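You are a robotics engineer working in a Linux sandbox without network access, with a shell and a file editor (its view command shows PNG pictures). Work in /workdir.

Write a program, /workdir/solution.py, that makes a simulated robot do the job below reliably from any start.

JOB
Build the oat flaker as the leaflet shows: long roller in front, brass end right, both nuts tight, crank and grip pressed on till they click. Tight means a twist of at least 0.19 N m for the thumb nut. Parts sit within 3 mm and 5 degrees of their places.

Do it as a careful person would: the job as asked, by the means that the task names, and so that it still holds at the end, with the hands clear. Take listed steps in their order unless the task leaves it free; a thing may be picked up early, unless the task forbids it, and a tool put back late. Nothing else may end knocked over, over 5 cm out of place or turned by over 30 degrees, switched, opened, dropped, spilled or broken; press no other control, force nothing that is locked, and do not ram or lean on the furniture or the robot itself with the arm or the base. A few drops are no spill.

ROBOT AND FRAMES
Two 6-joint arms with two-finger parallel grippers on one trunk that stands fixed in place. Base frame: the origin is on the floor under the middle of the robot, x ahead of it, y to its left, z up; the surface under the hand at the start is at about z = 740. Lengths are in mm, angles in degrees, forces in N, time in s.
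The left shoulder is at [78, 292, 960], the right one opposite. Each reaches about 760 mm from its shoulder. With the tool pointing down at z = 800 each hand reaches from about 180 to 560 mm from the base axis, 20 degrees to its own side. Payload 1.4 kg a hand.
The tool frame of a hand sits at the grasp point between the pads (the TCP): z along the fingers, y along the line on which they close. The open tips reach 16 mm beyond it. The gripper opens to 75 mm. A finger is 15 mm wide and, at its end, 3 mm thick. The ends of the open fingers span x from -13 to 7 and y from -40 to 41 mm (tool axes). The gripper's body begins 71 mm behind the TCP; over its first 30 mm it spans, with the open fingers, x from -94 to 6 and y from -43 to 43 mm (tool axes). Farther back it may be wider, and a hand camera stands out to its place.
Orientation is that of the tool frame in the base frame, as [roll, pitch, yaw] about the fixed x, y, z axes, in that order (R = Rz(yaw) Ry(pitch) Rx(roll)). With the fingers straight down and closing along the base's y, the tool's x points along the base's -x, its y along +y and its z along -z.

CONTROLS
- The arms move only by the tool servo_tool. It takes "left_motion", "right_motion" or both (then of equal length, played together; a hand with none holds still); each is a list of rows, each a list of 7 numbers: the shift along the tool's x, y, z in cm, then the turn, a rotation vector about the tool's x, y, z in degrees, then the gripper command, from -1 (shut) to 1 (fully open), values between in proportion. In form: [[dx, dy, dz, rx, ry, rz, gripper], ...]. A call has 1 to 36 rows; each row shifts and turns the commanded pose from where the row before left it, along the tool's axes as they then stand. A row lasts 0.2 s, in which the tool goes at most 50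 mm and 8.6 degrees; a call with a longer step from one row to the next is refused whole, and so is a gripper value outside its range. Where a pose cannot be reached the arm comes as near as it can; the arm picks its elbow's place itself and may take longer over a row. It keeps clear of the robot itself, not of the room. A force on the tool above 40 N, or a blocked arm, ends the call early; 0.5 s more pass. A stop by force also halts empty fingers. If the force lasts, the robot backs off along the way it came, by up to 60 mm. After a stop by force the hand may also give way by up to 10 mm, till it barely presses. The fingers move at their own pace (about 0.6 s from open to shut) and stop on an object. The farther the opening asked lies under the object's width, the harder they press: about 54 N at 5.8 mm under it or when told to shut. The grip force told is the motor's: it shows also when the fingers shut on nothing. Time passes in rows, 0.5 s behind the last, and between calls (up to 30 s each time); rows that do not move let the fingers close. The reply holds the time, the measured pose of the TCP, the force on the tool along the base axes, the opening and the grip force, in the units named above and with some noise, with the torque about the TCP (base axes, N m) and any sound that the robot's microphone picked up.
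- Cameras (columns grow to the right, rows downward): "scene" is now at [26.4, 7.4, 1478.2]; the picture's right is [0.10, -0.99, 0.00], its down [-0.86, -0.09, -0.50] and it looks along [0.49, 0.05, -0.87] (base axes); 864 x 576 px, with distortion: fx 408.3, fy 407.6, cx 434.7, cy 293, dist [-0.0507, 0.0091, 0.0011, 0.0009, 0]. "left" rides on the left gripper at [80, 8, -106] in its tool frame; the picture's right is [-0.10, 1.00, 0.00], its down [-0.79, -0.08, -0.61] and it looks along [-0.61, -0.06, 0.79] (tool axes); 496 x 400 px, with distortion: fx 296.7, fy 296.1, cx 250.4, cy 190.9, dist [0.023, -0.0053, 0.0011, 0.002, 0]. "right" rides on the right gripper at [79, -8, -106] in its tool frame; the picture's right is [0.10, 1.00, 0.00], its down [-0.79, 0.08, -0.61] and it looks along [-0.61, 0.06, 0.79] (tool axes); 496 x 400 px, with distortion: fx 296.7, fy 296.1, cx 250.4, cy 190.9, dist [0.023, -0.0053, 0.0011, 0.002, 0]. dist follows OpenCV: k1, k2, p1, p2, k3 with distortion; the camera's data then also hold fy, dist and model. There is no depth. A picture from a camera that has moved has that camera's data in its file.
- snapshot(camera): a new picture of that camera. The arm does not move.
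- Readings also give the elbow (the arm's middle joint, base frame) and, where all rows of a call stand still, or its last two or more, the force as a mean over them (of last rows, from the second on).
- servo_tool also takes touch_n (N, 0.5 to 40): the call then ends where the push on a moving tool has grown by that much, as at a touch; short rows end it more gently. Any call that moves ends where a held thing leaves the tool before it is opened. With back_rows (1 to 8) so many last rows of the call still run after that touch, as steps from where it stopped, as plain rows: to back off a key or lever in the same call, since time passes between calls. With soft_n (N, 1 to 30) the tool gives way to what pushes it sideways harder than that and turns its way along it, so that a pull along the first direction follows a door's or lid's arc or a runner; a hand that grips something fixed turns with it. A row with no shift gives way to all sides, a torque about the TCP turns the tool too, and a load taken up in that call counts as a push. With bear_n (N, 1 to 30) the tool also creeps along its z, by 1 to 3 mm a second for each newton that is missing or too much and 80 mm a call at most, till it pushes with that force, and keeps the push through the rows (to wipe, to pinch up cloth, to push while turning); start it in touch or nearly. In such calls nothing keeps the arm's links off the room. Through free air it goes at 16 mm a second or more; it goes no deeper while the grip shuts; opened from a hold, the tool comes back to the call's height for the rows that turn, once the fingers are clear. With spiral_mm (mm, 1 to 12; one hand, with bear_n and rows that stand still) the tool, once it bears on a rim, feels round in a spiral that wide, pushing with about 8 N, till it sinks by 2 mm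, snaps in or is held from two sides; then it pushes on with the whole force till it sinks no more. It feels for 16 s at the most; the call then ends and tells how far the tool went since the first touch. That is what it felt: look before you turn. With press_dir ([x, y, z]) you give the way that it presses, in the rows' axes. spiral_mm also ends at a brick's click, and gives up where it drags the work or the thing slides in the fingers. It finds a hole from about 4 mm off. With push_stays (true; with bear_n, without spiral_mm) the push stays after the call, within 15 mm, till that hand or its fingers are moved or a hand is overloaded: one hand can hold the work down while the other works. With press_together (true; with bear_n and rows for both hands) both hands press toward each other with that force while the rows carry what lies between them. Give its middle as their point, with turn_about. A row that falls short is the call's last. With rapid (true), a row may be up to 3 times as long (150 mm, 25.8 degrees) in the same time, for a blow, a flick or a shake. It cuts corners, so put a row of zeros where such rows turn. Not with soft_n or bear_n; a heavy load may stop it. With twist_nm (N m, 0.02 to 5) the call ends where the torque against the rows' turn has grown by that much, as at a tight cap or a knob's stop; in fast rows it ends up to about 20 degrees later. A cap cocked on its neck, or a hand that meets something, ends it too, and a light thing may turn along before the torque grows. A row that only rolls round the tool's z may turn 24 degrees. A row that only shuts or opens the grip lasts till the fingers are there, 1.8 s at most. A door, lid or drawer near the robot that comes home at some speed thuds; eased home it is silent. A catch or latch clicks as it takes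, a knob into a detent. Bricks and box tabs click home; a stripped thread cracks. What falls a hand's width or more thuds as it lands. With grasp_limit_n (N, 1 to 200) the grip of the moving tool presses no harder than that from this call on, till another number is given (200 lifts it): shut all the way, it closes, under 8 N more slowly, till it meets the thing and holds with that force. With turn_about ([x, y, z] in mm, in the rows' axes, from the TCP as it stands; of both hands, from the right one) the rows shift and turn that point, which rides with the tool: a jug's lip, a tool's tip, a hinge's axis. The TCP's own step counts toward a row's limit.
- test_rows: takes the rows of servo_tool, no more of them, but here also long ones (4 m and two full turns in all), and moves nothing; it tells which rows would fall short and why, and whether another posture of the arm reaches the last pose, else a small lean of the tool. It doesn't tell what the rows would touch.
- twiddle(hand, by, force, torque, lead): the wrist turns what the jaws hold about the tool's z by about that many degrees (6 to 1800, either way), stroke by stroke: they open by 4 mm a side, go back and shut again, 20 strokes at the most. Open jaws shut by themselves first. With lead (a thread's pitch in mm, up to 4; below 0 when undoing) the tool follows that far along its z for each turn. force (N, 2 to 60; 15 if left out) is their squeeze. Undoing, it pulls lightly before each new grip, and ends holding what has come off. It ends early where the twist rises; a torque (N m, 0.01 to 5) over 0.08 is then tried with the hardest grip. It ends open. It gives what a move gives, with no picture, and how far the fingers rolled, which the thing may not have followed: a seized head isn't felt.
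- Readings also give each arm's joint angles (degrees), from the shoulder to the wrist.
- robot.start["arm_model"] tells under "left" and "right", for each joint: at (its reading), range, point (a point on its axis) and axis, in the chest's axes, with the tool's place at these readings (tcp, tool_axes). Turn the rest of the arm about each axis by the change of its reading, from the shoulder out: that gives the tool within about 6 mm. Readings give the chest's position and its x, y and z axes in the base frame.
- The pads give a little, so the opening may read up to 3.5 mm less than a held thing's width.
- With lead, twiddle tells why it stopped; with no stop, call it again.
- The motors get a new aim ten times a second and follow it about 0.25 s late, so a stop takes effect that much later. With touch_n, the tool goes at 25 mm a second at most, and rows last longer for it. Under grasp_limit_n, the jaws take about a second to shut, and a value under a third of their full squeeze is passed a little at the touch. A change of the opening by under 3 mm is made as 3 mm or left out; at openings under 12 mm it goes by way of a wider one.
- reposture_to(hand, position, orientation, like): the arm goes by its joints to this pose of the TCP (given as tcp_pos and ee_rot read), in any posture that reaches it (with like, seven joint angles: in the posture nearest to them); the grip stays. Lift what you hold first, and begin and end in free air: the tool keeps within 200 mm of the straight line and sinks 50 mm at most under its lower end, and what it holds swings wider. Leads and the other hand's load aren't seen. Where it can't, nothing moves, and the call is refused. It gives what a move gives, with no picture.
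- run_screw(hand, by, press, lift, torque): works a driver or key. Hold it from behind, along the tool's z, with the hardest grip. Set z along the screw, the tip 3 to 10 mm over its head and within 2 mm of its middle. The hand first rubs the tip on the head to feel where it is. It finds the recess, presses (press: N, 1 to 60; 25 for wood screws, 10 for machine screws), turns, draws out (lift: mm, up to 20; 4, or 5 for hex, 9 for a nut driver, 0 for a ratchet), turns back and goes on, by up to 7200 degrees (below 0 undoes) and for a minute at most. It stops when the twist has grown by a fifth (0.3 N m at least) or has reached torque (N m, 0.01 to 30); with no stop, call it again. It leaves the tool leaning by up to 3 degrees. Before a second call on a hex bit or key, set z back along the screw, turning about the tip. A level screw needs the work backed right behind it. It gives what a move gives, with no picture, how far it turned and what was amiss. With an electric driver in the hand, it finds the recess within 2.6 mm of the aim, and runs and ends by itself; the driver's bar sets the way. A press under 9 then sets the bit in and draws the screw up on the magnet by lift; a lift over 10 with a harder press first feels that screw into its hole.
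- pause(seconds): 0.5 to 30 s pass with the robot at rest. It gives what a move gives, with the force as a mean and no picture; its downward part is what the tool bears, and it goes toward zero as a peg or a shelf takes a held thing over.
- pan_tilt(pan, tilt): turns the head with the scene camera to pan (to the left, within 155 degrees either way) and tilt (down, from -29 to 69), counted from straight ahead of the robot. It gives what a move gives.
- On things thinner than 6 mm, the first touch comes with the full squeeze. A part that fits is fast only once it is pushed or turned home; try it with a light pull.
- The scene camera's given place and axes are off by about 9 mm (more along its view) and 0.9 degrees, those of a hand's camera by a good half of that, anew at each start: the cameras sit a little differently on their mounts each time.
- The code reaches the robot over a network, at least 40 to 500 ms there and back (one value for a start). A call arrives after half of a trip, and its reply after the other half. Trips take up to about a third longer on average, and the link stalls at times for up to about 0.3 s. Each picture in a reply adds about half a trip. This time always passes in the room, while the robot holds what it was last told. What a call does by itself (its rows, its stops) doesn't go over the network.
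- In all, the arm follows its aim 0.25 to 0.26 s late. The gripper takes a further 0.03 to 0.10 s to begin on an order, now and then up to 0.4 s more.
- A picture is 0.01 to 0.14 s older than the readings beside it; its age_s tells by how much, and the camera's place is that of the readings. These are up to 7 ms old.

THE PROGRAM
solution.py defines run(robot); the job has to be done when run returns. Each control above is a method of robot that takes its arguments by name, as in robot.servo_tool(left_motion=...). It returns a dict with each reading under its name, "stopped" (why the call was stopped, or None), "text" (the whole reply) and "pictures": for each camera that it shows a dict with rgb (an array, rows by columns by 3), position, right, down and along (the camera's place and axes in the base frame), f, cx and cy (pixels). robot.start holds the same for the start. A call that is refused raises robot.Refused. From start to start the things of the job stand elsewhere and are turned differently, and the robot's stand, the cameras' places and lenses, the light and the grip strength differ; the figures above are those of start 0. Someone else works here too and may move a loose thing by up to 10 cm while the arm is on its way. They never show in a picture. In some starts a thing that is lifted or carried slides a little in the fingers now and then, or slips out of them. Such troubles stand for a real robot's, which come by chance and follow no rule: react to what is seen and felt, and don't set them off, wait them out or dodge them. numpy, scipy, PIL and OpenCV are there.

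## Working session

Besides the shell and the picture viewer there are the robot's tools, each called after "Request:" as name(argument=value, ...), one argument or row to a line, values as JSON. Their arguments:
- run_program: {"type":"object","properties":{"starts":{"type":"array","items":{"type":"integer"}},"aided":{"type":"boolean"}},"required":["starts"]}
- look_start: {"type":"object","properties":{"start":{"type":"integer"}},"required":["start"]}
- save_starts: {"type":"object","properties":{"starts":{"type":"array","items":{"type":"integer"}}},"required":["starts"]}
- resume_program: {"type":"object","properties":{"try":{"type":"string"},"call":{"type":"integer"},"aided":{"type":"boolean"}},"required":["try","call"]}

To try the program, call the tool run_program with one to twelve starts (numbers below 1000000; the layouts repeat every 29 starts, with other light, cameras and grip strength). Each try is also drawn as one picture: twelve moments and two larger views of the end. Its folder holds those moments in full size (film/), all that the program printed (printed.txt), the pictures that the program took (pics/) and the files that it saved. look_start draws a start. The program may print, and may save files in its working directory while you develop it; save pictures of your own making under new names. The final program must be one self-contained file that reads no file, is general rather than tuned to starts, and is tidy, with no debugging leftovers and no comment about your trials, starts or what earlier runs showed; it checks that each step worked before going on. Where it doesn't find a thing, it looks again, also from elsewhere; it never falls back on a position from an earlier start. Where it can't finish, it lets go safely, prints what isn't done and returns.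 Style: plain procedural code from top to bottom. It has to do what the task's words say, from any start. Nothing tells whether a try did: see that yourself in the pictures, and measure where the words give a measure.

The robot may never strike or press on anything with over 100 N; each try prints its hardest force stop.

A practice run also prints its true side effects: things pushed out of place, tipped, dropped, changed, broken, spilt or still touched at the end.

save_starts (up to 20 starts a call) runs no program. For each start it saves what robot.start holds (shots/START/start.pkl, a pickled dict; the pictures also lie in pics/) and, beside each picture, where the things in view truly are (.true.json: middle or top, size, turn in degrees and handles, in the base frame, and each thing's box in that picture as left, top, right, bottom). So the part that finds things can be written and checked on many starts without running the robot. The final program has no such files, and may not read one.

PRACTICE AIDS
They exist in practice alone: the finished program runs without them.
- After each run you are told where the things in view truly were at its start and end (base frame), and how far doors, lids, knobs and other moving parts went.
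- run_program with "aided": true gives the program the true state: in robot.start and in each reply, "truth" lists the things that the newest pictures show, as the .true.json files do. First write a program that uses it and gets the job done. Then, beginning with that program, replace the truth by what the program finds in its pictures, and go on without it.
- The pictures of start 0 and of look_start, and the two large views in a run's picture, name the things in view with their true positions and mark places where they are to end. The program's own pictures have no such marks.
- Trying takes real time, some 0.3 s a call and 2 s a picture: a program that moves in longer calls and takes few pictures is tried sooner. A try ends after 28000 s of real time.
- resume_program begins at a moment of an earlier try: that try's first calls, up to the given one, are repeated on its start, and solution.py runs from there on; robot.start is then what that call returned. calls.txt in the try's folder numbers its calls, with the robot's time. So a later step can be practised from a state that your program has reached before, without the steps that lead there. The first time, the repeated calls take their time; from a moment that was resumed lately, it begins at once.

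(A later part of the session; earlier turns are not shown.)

```bash
cd /workdir; cat src/a_geom.py src/b_model.py src/c_arm.py src/c_parts.py src/d_belief.py
```

```text
"""Builds the oat flaker: base, cheeks, bearings, rollers, keepers, deck, nuts, crank, grip, hopper, lid, box.

Lengths are in mm and angles in degrees unless a name says otherwise. Poses are 4x4 matrices.
"""
import itertools

import cv2
import numpy as np
from scipy.spatial import ConvexHull

TABLE = 740.0
HANDS = ("left", "right")
SIDE = {"left": 1, "right": -1}
EYE = np.eye(4)


# ------------------------------------------------------------------ poses

def shift(x=0.0, y=0.0, z=0.0):
    T = np.eye(4)
    T[:3, 3] = x, y, z
    return T


def turn(axis, angle):
    c, s = np.cos(np.radians(angle)), np.sin(np.radians(angle))
    i, j = (axis + 1) % 3, (axis + 2) % 3
    T = np.eye(4)
    T[i, i], T[i, j], T[j, i], T[j, j] = c, -s, s, c
    return T


def inv(T):
    U = np.eye(4)
    U[:3, :3] = T[:3, :3].T
    U[:3, 3] = -T[:3, :3].T @ T[:3, 3]
    return U


def apply(T, P):
    return np.asarray(P, float) @ T[:3, :3].T + T[:3, 3]


def twist(d):
    """The pose for a shift d[:3] and a rotation vector d[3:] in radians."""
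    T = shift(*d[:3])
    T[:3, :3] = cv2.Rodrigues(np.array(d[3:], float))[0]
    return T


def untwist(T):
    R = T[:3, :3]
    w = np.array([R[2, 1] - R[1, 2], R[0, 2] - R[2, 0], R[1, 0] - R[0, 1]]) / 2
    if np.trace(R) < 2.999:
        w = cv2.Rodrigues(R)[0].ravel()
    return np.concatenate([T[:3, 3], w])


def adjoint(T):
    """Carries a small twist from the frame T to the frame that T is given in."""
    x, y, z = T[:3, 3]
    A = np.zeros((6, 6))
    A[:3, :3] = A[3:, 3:] = T[:3, :3]
    A[:3, 3:] = np.array([[0, -z, y], [z, 0, -x], [-y, x, 0]]) @ T[:3, :3]
    return A


def gap(A, B):
    """Distance and angle between two poses."""
    cosine = (np.trace(A[:3, :3].T @ B[:3, :3]) - 1) / 2
    return np.linalg.norm(A[:3, 3] - B[:3, 3]), np.degrees(np.arccos(np.clip(cosine, -1, 1)))


def blend(A, B, share):
    return A @ twist(share * untwist(inv(A) @ B))


def frame(origin, y, z):
    y, z = np.array(y, float) / np.linalg.norm(y), np.array(z, float) / np.linalg.norm(z)
    T = shift(*origin)
    T[:3, :3] = np.array([np.cross(y, z), y, z]).T
    return T


def heading(v):
    return np.degrees(np.arctan2(v[1], v[0]))


def wrap(angle):
    return (angle + 180) % 360 - 180


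def spread(mm, degrees):
    """Standard deviations of a twist from one or three lengths and one or three angles."""
    return np.concatenate([np.ones(3) * mm, np.radians(np.ones(3) * degrees)])


# ------------------------------------------------------------------ shapes

def solid(points, colour=None, smooth=False):
    points = np.array(points, float)
    hull = ConvexHull(points)
    planes, label = np.unique(np.round(hull.equations, 4) + 0.0, axis=0, return_inverse=True)
    normals = planes[label.ravel(), :3]
    edges = []
    for i, triangle in enumerate(hull.simplices):
        for k, j in enumerate(hull.neighbors[i]):
            bend = normals[i] @ normals[j]
            if i < j and bend < 0.9999:
                edges.append((*np.delete(triangle, k), normals[i], normals[j], smooth and bend > 0.8))
    return dict(points=points, planes=planes, edges=edges, faces=(points[hull.simplices], normals), colour=colour)


def box(x, y, z, colour=None):
    """A block; each extent is a pair of limits or a half width."""
    limits = [(-a, a) if np.isscalar(a) else a for a in (x, y, z)]
    return solid(list(itertools.product(*limits)), colour)


def ring(axis, centre, radius, at, n=20):
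    a = np.arange(n) * 2 * np.pi / n
    return np.insert(np.c_[centre[0] + radius * np.cos(a), centre[1] + radius * np.sin(a)], axis, at, axis=1)


def rod(axis, centre, radius, span, colour=None, n=20):
    return solid(np.vstack([ring(axis, centre, radius, at, n) for at in span]), colour, True)


def depth(planes, P):
    """Signed distance (a lower bound outside) from each solid to each point."""
    return (planes[:, :, :3] @ P.T + planes[:, :, 3:]).max(1)


def hull_of(solids, step=4.0):
    """Solids with points along their edges, for telling what touches what."""
    planes = np.zeros((len(solids), max(len(s["planes"]) for s in solids), 4))
    planes[:, :, 3] = -1e6
    wire = []
    for i, s in enumerate(solids):
        planes[i, :len(s["planes"])] = s["planes"]
        for a, b, *_ in s["edges"]:
            a, b = s["points"][a], s["points"][b]
            wire.append(np.linspace(a, b, 2 + int(np.linalg.norm(b - a) / step)))
    wire = np.vstack(wire)
    wire = wire[np.unique(np.round(wire / (step / 3)), axis=0, return_index=True)[1]]
    points = np.vstack([s["points"] for s in solids])
    low, high = points.min(0), points.max(0)
    return dict(solids=solids, planes=planes, wire=wire, points=points, low=low, high=high,
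                mid=(low + high) / 2, radius=np.linalg.norm(points - (low + high) / 2, axis=1).max())


def clearance(a, A, b, B, most):
    """Distance between shape a at pose A and shape b at pose B, as far as it is under `most`."""
    T = inv(A) @ B
    middle = T[:3, :3] @ b["mid"] + T[:3, 3]
    if np.linalg.norm(middle - np.clip(middle, a["low"], a["high"])) > b["radius"] + most:
        return most
    for shape, P in ((a, apply(T, b["wire"])), (b, apply(inv(T), a["wire"]))):
        P = P[((P > shape["low"] - most) & (P < shape["high"] + most)).all(1)]
        if len(P):
            most = min(most, depth(shape["planes"], P).min())
        if most < 0:
            break
    return most


# Each material's colours beside the table's: a tolerance and a line of (log R/G, log B/G, log G) from lit to shaded.
PALETTE = dict(paper=(0.12, (-0.05, 0.1, 0.35), (0.05, -0.05, -0.1), (0.1, -0.1, -1.0)),
               cream=(0.06, (0.02, -0.04, 0.15), (0.08, -0.14, -0.3), (0.12, -0.17, -1.2)),
               steel=(0.09, (-0.06, 0.14, 0.25), (0.03, -0.02, -0.6), (0.2, -0.2, -1.1)),
               wood=(0.1, (0.11, -0.23, 0.12), (0.33, -0.38, -0.65), (0.6, -0.7, -1.6), (0.6, -0.4, -2.3)),
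               green=(0.13, (-0.2, -0.1, -0.45), (-0.42, -0.2, -1.0), (-0.15, -0.15, -2.2)),
               bronze=(0.19, (0.3, -0.3, -0.6), (0.5, -0.55, -1.0), (0.62, -1.05, -1.3), (0.85, -0.6, -2.1), (0.6, 0.0, -2.8)),
               brass=(0.13, (0.08, -0.33, 0.05), (0.3, -0.7, -0.7), (0.42, -1.1, -1.2), (0.4, -0.7, -1.9)),
               brown=(0.13, (0.2, -0.08, -0.7), (0.4, -0.27, -1.1), (0.4, -0.22, -1.8), (0.2, 0.0, -2.6)),
               red=(0.16, (0.42, -0.12, -0.25), (0.8, -0.35, -0.8), (1.1, -0.55, -1.5), (1.1, -0.2, -2.4)))


def model(solids, holes=(), step=2.5):
    """A shape with the edges that show in pictures and coloured points on its faces.

    An edge row holds: point, direction, the normals of both faces, whether it is a facet of a round face, length.
    """
    shape = hull_of(solids, 3.0)
    rows = []
    for s in solids:
        for a, b, first, second, smooth in s["edges"]:
            a, b = s["points"][a], s["points"][b]
            length = np.linalg.norm(b - a)
            n = max(1, round(length / step))
            rows += [[*(a + (b - a) * (k + 0.5) / n), *(b - a) / length, *first, *second, smooth, length / n] for k in range(n)]
    rows = np.array(rows)
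    angle = (np.arange(24)[:, None] + 0.5) * np.pi / 12
    around = rows[:, None, :3] + 0.2 * (np.cos(angle) * rows[:, None, 6:9] + np.sin(angle) * np.cross(rows[:, 3:6], rows[:, 6:9])[:, None])
    deep = depth(shape["planes"], around.reshape(-1, 3))
    inside = (deep.min(0) < 0).reshape(-1, 24)
    colours = np.array([s["colour"] for s in solids])[deep.argmin(0)].reshape(-1, 24)
    mixed = np.array([len(set(c[i])) > 1 for c, i in zip(colours, inside)])
    rows = rows[~inside.all(1) & ((inside.sum(1) != 12) | mixed | (rows[:, 12] > 0))]
    rows = rows[np.sort(np.unique(np.round(rows[:, :3] * 2), axis=0, return_index=True)[1])]
    for axis, centre, radius, at in holes:
        P = ring(axis, centre, radius, at, 12)
        along = (np.roll(P, -1, 0) - np.roll(P, 1, 0)) / radius
        rows = np.vstack([rows, np.c_[P, along, np.zeros((12, 7)), np.full(12, radius / 2)]])
    corners = np.vstack([s["faces"][0] for s in solids])
    normals = np.vstack([s["faces"][1] for s in solids])
    paint = np.concatenate([[list(PALETTE).index(s["colour"])] * len(s["faces"][1]) for s in solids])
    area = np.linalg.norm(np.cross(corners[:, 1] - corners[:, 0], corners[:, 2] - corners[:, 0]), axis=1) / 2
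    picks = np.searchsorted(np.cumsum(area), (np.arange(900) + 0.5) / 900 * area.sum())
    P = np.einsum("ni,nik->nk", np.random.default_rng(0).dirichlet(np.ones(3), 900), corners[picks])
    outer = depth(shape["planes"], P + 0.3 * normals[picks]).min(0) > 0
    return dict(shape, edge=rows, skin=P[outer], normals=normals[picks][outer], paint=paint[picks][outer], patch=area.sum() / 900,
                sights={})


# ------------------------------------------------------------------ the arms

DOWN = turn(1, 180)
UPPER_ARM, FOREARM, WRIST = 264.0, 252.2, 74.0
TOOL = shift(44.0, 0, 166.3)
JOINT_AXES = (2, 1, 1, 1, 0, 2)
LINKS = (None, shift(20), shift(z=UPPER_ARM), shift(z=FOREARM), shift(z=WRIST), EYE)
JOINT_LOW = np.array([-125, -70, 16, -69, -83, -113.0])
JOINT_HIGH = np.array([125, 113, 150, 97, 83, 113.0])
STIFFNESS = np.radians([80, 80, 80, 10, 10, 10]) * 1000
FRICTION = np.array([0.25, 0.45, -0.45, 0.3, 0.25, 0.2])
MOUNT = {"right": np.array([[0.0976, -0.7872, -0.6089, 79.5], [0.9952, 0.0772, 0.0597, -7.8],
                            [0.0, -0.6118, 0.791, -105.8], [0, 0, 0, 1]])}
MOUNT["left"] = np.diag([1, -1, 1, 1.0]) @ MOUNT["right"] @ np.diag([-1, 1, 1, 1.0])


def shoulder(hand):
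    return shift(60, 300 * SIDE[hand], 960)


def chain(hand, q):
    """The frames of the six joints and of the tool."""
    frames, T = [], shoulder(hand)
    for link, axis, angle in zip(LINKS, JOINT_AXES, q):
        T = (T if link is None else T @ link) @ turn(axis, angle)
        frames.append(T)
    return frames + [T @ TOOL]


def joints_for(hand, T):
    """Joint angles, elbow up, that bring the tool to T or stretch the arm toward it. T may be an array of poses."""
    x, y, z = (T[..., k, 3] - T[..., k, :3] @ TOOL[:3, 3] - shoulder(hand)[k, 3] for k in range(3))
    yaw = np.arctan2(y, x)
    c, s = np.cos(yaw), np.sin(yaw)
    across = [c * T[..., 1, k] - s * T[..., 0, k] for k in range(3)]
    pitch = np.arctan2(c * T[..., 0, 2] + s * T[..., 1, 2], T[..., 2, 2])
    out, up = np.hypot(x, y) - 20 - WRIST * np.sin(pitch), z - WRIST * np.cos(pitch)
    elbow = np.arccos(np.clip((out ** 2 + up ** 2 - UPPER_ARM ** 2 - FOREARM ** 2) / (2 * UPPER_ARM * FOREARM), -1, 1))
    lift = np.arctan2(out, up) - np.arctan2(FOREARM * np.sin(elbow), UPPER_ARM + FOREARM * np.cos(elbow))
    swing, roll = -np.arcsin(np.clip(across[2], -1, 1)), np.arctan2(across[0], across[1])
    return wrap(np.degrees(np.stack([yaw, lift, elbow, pitch - lift - elbow, swing, roll], -1)))


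FINGER_SECTIONS = ((16.0, -5.0, 6.3, 3.0), (0.0, -18.5, 7.2, 5.0), (-13.0, -30.0, 7.8, 7.0),
                   (-42.0, -62.0, 8.5, 19.0), (-56.0, -94.0, 9.0, 25.0), (-70.0, -94.0, 9.0, 26.0))


def finger_shape(side):
    cuts = [[(x, side * y, z) for x in (back, front) for y in (0, thick)] for z, back, front, thick in FINGER_SECTIONS]
    return hull_of([solid(a + b) for a, b in zip(cuts, cuts[1:])], 3.0)


FINGERS = {side: finger_shape(side) for side in (1, -1)}
PALM = hull_of([box((-95, 9), 46, (-101, -68)), rod(2, (-44, 0), 32, (-200, -101), n=12)], 6.0)
LENS = hull_of([box(17, 17, (-30, 4))], 6.0)
STALK = hull_of([solid([(x + a, y, z + b) for x, z in ((-15, -150), (85, -120)) for a, b in ((0, 0), (3, 12), (1, -6))
                        for y in (-14, 14)])], 6.0)
WRIST_MOTOR = hull_of([rod(0, (0, 0), 34, (-36, 98), n=12)], 8.0)
WRIST_LINK = hull_of([box((-38, 70), 40, (-36, 45))], 8.0)
FOREARM_LINK = hull_of([box((-45, 35), 32, (0, FOREARM))], 12.0)
UPPER_LINK = hull_of([box(45, 45, (-40, UPPER_ARM + 40))], 30.0)


def finger_shapes(T, width):
    return [(FINGERS[side], T @ shift(y=side * width / 2), 0.0) for side in FINGERS]


def robot_shapes(hand, T, width):
    """The solid parts of a hand and its arm, each with its pose and the berth it is given."""
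    frames = chain(hand, joints_for(hand, T))
    return finger_shapes(T, width) + [
        (PALM, T, 4.0), (LENS, T @ MOUNT[hand], 5.0), (STALK, T, 5.0), (WRIST_LINK, frames[3] @ turn(2, 180), 10.0),
        (WRIST_MOTOR, frames[3] @ shift(z=WRIST) @ turn(2, 180), 10.0), (FOREARM_LINK, frames[2], 10.0)]


# ------------------------------------------------------------------ the parts
# Each part has the axes of the finished flaker: x to the right, y to the back, z up.

BOTH = (-1, 1)
X, Y, Z = np.eye(3)
ROUGH, LOOSE = 2.0, 4.0


def span(side, a, b):
    return sorted((side * a, side * b))


def walls(levels, thick, colour):
    """A square funnel through levels of (height, half length, half width)."""
    found = []
    for pair in zip(levels, levels[1:]):
        for s in BOTH:
            for along in BOTH:
                found.append(solid([((s, u)[::along][0] * (x - d), (s, u)[::along][1] * (y - d), z)
                                    for z, x, y in pair for d in (0, thick) for u in BOTH], colour))
    return found


def resting(shape, down):
    """The pose in which a shape lies on z = 0, over the origin, with about this side down."""
    planes = ConvexHull(shape["points"]).equations
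    way = -(planes[:, :3] @ shape["centre"] + planes[:, 3]) / np.maximum(planes[:, :3] @ down, 1e-9)
    up = -down if shape["spin"] is not None else -planes[way.argmin(), :3]
    T = inv(frame(shape["centre"], np.cross(up, X if abs(up[0]) < 0.7 else Y), up))
    return shift(z=-apply(T, shape["points"])[:, 2].min()) @ T


def flat(width, axis, *centres, fault=0.0):
    """Places where a part can be pinched along an axis. From a fault of ROUGH on, that is only good for moving it;
    from LOOSE on, the part shifts in the fingers."""
    return [(np.array(centre, float), axis, width, fault) for centre in centres]


def around(width, axis, *centres, angles=range(0, 180, 15), fault=0.0):
    """Places where something round can be pinched from all sides."""
    return [pinch for a in angles for pinch in flat(width, apply(turn(axis, a), np.eye(3)[(axis + 2) % 3]), *centres, fault=fault)]


def askew(width, axis, *centres, angle=22):
    """Pinches that meet a part at an angle, so that it turns as the fingers shut."""
    return [pinch for side in BOTH for pinch in flat(width, apply(turn(2, side * angle), axis), *centres, fault=LOOSE)]


def part(solids, holes=(), centre=None, downs=(-Z,), usual=1, spin=None, twin=None, pinches=(), step=2.5):
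    """A part's shape with the sides it can lie on (`downs`, of which the first `usual` are likely),
    the axis it is round about (`spin`) and the axis of a half turn that changes nothing (`twin`)."""
    shape = model(solids, holes, step)
    shape.update(centre=shape["mid"] if centre is None else np.array(centre, float), usual=usual, spin=spin, pinches=pinches,
                 twins=[EYE] if twin is None else [EYE, turn(twin, 180)])
    spins = [EYE] if spin is None else [turn(spin, a) for a in range(0, 360, 15)]
    return dict(shape, rests=[resting(shape, down) for down in downs], alike=np.array([A @ B for A in shape["twins"] for B in spins]))


def roller(end, **more):
    solids = [rod(0, (0, 0), 18, (-30.8, 30.8), "steel"), *[rod(0, (0, 0), 3.9, span(s, 30.8, 72), "steel") for s in BOTH], *end]
    shape = part(solids, centre=(0, 0, 0), spin=0, pinches=flat(36, Y, (0, 0, 0), (-16, 0, 0), (16, 0, 0)), **more)
    return dict(shape, rests=[shift(z=28), shift(z=18)])


PARTS = dict(
    base=part([box(88.2, 68.8, (0, 13.2), "green"), box(35.6, 68.3, (13.2, 18.7), "wood"),
               *[box(span(s, 54.4, 87.9), 68.3, (13.2, 18.7), "wood") for s in BOTH],
               *[box(span(s, 35.6, 54.4), span(t, 55.3, 68.3), (13.2, 18.7), "wood") for s in BOTH for t in BOTH],
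               box(29.5, (51, 60.4), (18.7, 30.1), "wood"), *[rod(2, (45 * s, 0), 2.85, (13.2, 148), "steel") for s in BOTH]],
              centre=(0, 0, 15)),
    cheek=part([box(8.9, 55, (0, 75), "wood"), box(8.9, 10.2, (75, 105), "wood"),
                *[box(8.9, span(s, 27, 55), (75, 105), "wood") for s in BOTH]], [(2, (0, 0), 3.5, 105)],
               downs=(-Z, X, Y, Z), twin=2,
               pinches=flat(18, X, *[(0, y, z) for y in (0, 20, 40) for z in (15, 40, 62)], (0, 0, 90), (0, 41, 90))
               + flat(28, Y, (0, 41, 92), fault=ROUGH) + flat(20.4, Y, (0, 0, 92), fault=ROUGH)),
    bearing=part([box(12.6, 4.3, (0, 7.7), "bronze"), *[box(12.6, span(s, 4.3, 7.83), (0, 30), "bronze") for s in BOTH],
                  *[box(span(s, 9.5, 12.6), span(t, 7.83, 11.05), (0, 30), "bronze") for s in BOTH for t in BOTH]],
                 downs=(-Z, X, Y, Z), twin=2, step=1.5,
                 pinches=flat(25.2, X, (0, 0, 15), (0, 0, 20)) + flat(22.1, Y, (0, 0, 15), fault=ROUGH) + flat(30, Z, (0, 0, 15), fault=ROUGH)
                 + askew(33, X, (0, 0, 15), angle=30) + askew(33, Y, (0, 0, 15), angle=30)),
    short=roller([], twin=2),
    long=roller([rod(0, (0, 0), 3.9, (72, 98), "brass")]),
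    keeper=part([box(8.95, 55, (13.3, 25), "brown"), *[box(8.9, span(s, 14.85, 22.45), (0, 13.3), "brown") for s in BOTH]],
                [(2, (0, 0), 3.5, 25)], centre=(0, 0, 17), downs=(-Z, X, Z), twin=2,
                pinches=flat(18, X, *[(0, y, 19) for y in (0, 19, 38, 48)]) + flat(11.7, Z, (0, 0, 19), (0, 38, 19), fault=ROUGH)
                + around(21, 1, *[(0, y, 19) for y in (0, 35, 47)], angles=(30, 45, 60, 120, 135, 150), fault=LOOSE)),
    deck=part([*[box(span(s, 23.5, 60), 55, (0, 7.7), "green") for s in BOTH], *[box(23.5, span(s, 17.6, 55), (0, 7.7), "green") for s in BOTH]],
              [(2, (45 * s, 0), 3.7, 7.7) for s in BOTH], twin=2,
              pinches=flat(36.5, X, *[(41.75, y, 4.5) for y in (-9, 0, 9)]) + flat(37.4, Y, *[(x, 36.3, 4.5) for x in (-13, 0, 13)])
              + askew(45, X, (41.75, 0, 4.5)) + askew(46, Y, (0, 36.3, 4.5))),
    nut=part([rod(2, (0, 0), 12.25, (0, 16), "brass")], downs=(-Z, X), spin=2, step=1.5,
             pinches=flat(24.5, Y, (0, 0, 9)) + flat(16, Z, (0, 0, 8), fault=ROUGH)),
    crank=part([rod(0, (0, 0), 11, (0, 15.4), "red"), box((0, 9.65), 7.25, (-71, -7), "red"), rod(0, (0, -62.7), 3.7, (9.65, 27.8), "steel")],
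               [(0, (0, 0), 5.3, 0)], centre=(7, 0, -27), downs=(-Y, Y, -X, X), usual=3,
               pinches=flat(15.4, X, (7.7, 0, 0)) + flat(9.65, X, (4.8, 0, -24), (4.8, 0, -40)) + flat(22, Y, (7.7, 0, 0)) + flat(14.5, Y, (4.8, 0, -30))),
    grip=part([rod(0, (0, 0), 10.6, (0, 47), "brown")], downs=(-X, -Z), usual=2, spin=0, step=2.0, pinches=flat(21.2, Y, (24, 0, 0), (34, 0, 0))),
    hopper=part(walls([(0, 21.2, 16), (6.5, 21.2, 16)], 3, "cream") + walls([(6.5, 24.7, 18.5), (24.1, 24.7, 18.5), (70.1, 48, 43), (88, 48, 43)], 3, "cream"),
                centre=(0, 0, 53), downs=(-Z, X, Y, Z), twin=2,
                pinches=flat(3, X, *[(46.5, y, 80) for y in (-24, 0, 24)]) + flat(3, Y, *[(x, 41.5, 80) for x in (-28, 0, 28)])
                + flat(49.4, X, (0, 0, 14)) + flat(37, Y, (0, 0, 14))
                + askew(18, X, (46.5, -8, 82), (46.5, 8, 82)) + askew(18, Y, (-12, 41.5, 82), (12, 41.5, 82))),
    lid=part([box(44.3, 39.3, (0, 7.5), "wood"), box(50, 45, (7.5, 13.2), "wood"), rod(2, (0, 0), 7.6, (13.2, 23.9), "brown"),
              rod(2, (0, 0), 10.9, (23.9, 34), "brown")], centre=(0, 0, 9), twin=2, pinches=around(21.8, 2, (0, 0, 28))),
    box=part([box(35, 50.1, (0, 3.4), "wood"), *walls([(3.4, 35, 50.1), (45, 35, 50.1)], 3.85, "wood"),
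              rod(1, (0, 26), 5, (-59.3, -50.1), "brown"), rod(1, (0, 26), 7.7, (-67.8, -59.3), "brown")], centre=(0, -3, 18), downs=(-Z, X, -X),
             pinches=flat(3.85, X, *[(33.1 * s, y, 35) for s in BOTH for y in (-30, 0, 30)]) + flat(3.85, Y, (0, 48.2, 35), (0, -48.2, 40))
             + around(15.4, 1, (0, -63.5, 26))),
    rack=part([box(58.3, 50.2, (0, 5.8), "wood"), *[box(span(s, 45.4, 55.3), y, z, "wood") for s in BOTH for y, z in (
        (50.2, (5.8, 24)), (31.2, (24, 30.6)), ((39.6, 50.2), (24, 30.6)), ((-50.2, -39.6), (24, 30.6)))]], twin=2),
    leaflet=part([solid([(x, y + d, z) for x in (-218, 218) for y, z in ((0, 0), (154, 268)) for d in (0, 3)], "paper")], step=8.0))
PARTS["leaflet"].update(rests=[shift(y=-77)], yaws=(-130, -50))


# ------------------------------------------------------------------ what is known, and how well
# One Kalman filter holds the errors of both arms, the place of the scene camera and the pose of every thing.
# An arm's errors: six joint offsets, the sag of three joints, twists at the tool and at the foot, and a
# twist that changes as the arm moves.

WANDER = spread(0.6, 0.15)
ARM_SPREAD = np.concatenate([np.radians([0.4, 0.4, 0.3, 1.9, 1.3, 1.9]), np.radians([0.4, 0.3, 0.4]), spread(1.0, 0.25),
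                             spread((7.5, 1.5, 1.2), (0.25, 0.4, 0.3)), WANDER])
ARM_USUAL = np.zeros(27)
ARM_USUAL[[1, 3, 17, 19]] = np.radians(0.9), np.radians(-0.5), 1.3, np.radians(-1.0)

arms = {}
things = {}
belief = dict(cov=np.zeros((0, 0)), white={}, phantoms=[])


def new_block(sd):
    n = len(belief["cov"])
    belief["cov"] = np.pad(belief["cov"], (0, len(sd)))
    belief["cov"][n:, n:] = np.diag(sd ** 2)
    return slice(n, n + len(sd))


def add_thing(name, kind):
    things[name] = dict(kind=kind, parent=None, local=EYE, found=False, placed=False, fell=False, vouched=False, examined=False,
                        out=None, block=new_block(spread(1, 1)))


def true_pose(hand, reading):
    """Where the tool really is for a reading, and how that depends on the arm's errors."""
    error = arms[hand]["error"]
    q = joints_for(hand, reading)
    frames = chain(hand, q)
    out = np.array([np.cos(np.radians(q[0])), np.sin(np.radians(q[0])), 0]) / 1000
    weight = apply(reading, (-35, 0, -110))
    load = np.array([(weight - frames[j][:3, 3]) @ out for j in (1, 2, 3)]) * (1.6, 1.6, 1.0)
    load[0] += (frames[2][:3, 3] - frames[1][:3, 3]) @ out
    bent = chain(hand, q + np.degrees(error[:6] + np.r_[0, error[6:9] * load, 0, 0]))
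    foot = shoulder(hand)
    tool = bent[-1] @ inv(frames[-1]) @ reading @ twist(error[9:15] + error[21:])
    back = inv(tool)
    joints = np.array([adjoint(back @ F)[:, 3 + axis] for F, axis in zip(bent, JOINT_AXES)]).T
    slope = np.hstack([joints, joints[:, 1:4] * load, np.eye(6), adjoint(back @ foot), np.eye(6)])
    return foot @ twist(error[15:21]) @ inv(foot) @ tool, slope


def reading_for(hand, goal):
    reading = goal
    for _ in range(4):
        reading = reading @ inv(true_pose(hand, reading)[0]) @ goal
    return reading


def estimate(name):
    """The pose of a thing or a hand, and how it depends on all that is estimated."""
    slope = np.zeros((6, len(belief["cov"])))
    if name is None:
        return EYE, slope
    if name in HANDS:
        T, slope[:, arms[name]["block"]] = true_pose(name, arms[name]["reading"])
        return T, slope
    thing = things[name]
    T, slope = estimate(thing["parent"])
    slope = adjoint(inv(thing["local"])) @ slope
    slope[:, thing["block"]] += np.eye(6)
    return T @ thing["local"], slope


def where(name):
    if name is None:
        return EYE
    if name in HANDS:
        return arms[name]["tool"]
    return where(things[name]["parent"]) @ things[name]["local"]


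def relative(name, to):
    """The pose of one thing in another's frame, and its slope."""
    (A, slope_a), (B, slope_b) = estimate(to), estimate(name)
    T = inv(A) @ B
    return T, slope_b - adjoint(inv(T)) @ slope_a


def loosen(name, sd, axes=EYE):
    """Adds doubt to a thing's pose; `axes` is the frame of `sd` within the thing."""
    block = things[name]["block"]
    belief["cov"][block, block] += adjoint(axes) @ np.diag(sd ** 2) @ adjoint(axes).T


def put(name, parent, local, sd, axes=EYE):
    """Forgets where a thing was and sets it anew."""
    thing = things[name]
    thing.update(parent=parent, local=local)
    belief["cov"][thing["block"], :] = belief["cov"][:, thing["block"]] = 0
    loosen(name, sd, axes)


def upright(T, point):
    """The frame at a point within T that has the room's axes."""
    return inv(T) @ shift(*apply(T, point))


def attach(name, parent):
    """Lets a thing ride on another parent from now on."""
    local, slope = relative(name, parent)
    change = np.eye(len(belief["cov"]))
    change[things[name]["block"]] = slope
    belief["cov"] = change @ belief["cov"] @ change.T
    things[name].update(parent=parent, local=local)


def regauge(name, T):
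    """Takes T, in which a thing looks the same, for its pose."""
    thing, cov = things[name], belief["cov"]
    change = inv(where(name)) @ T
    cov[thing["block"], :] = adjoint(inv(change)) @ cov[thing["block"], :]
    cov[:, thing["block"]] = cov[:, thing["block"]] @ adjoint(inv(change)).T
    thing["local"] = thing["local"] @ change


def root_of(name):
    parent = things[name]["parent"]
    return root_of(parent) if parent in things else name


def learn(slope, miss, noise):
    """The filter's update for a measurement that misses what was expected by `miss`."""
    cov = belief["cov"]
    gain = np.linalg.solve(slope @ cov @ slope.T + noise, slope @ cov).T
    step = gain @ miss
    cov = cov - gain @ slope @ cov
    belief["cov"] = (cov + cov.T) / 2
    for hand, arm in arms.items():
        arm["error"] = arm["error"] + step[arm["block"]]
        arm["tool"] = true_pose(hand, arm["reading"])[0]
    for thing in things.values():
        thing["local"] = thing["local"] @ twist(step[thing["block"]])


def expect(name, local, sd, axes=EYE):
    """Learns that a thing has about this pose on its parent; `axes` is the frame of `sd` within the thing."""
    T, slope = relative(name, things[name]["parent"])
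    back = adjoint(inv(axes))
    learn(back @ slope, back @ untwist(inv(T) @ local), np.diag(sd ** 2))


def note_reading(hand, reading):
    arm = arms[hand]
    kept = np.exp(-np.abs(joints_for(hand, reading) - joints_for(hand, arm["reading"])).max() / 40)
    wander = slice(arm["block"].stop - 6, arm["block"].stop)
    arm["error"][-6:] *= kept
    belief["cov"][wander, :] *= kept
    belief["cov"][:, wander] *= kept
    belief["cov"][wander, wander] += (1 - kept ** 2) * np.diag(WANDER ** 2)
    arm["reading"] = reading
    arm["tool"] = true_pose(hand, reading)[0]
```

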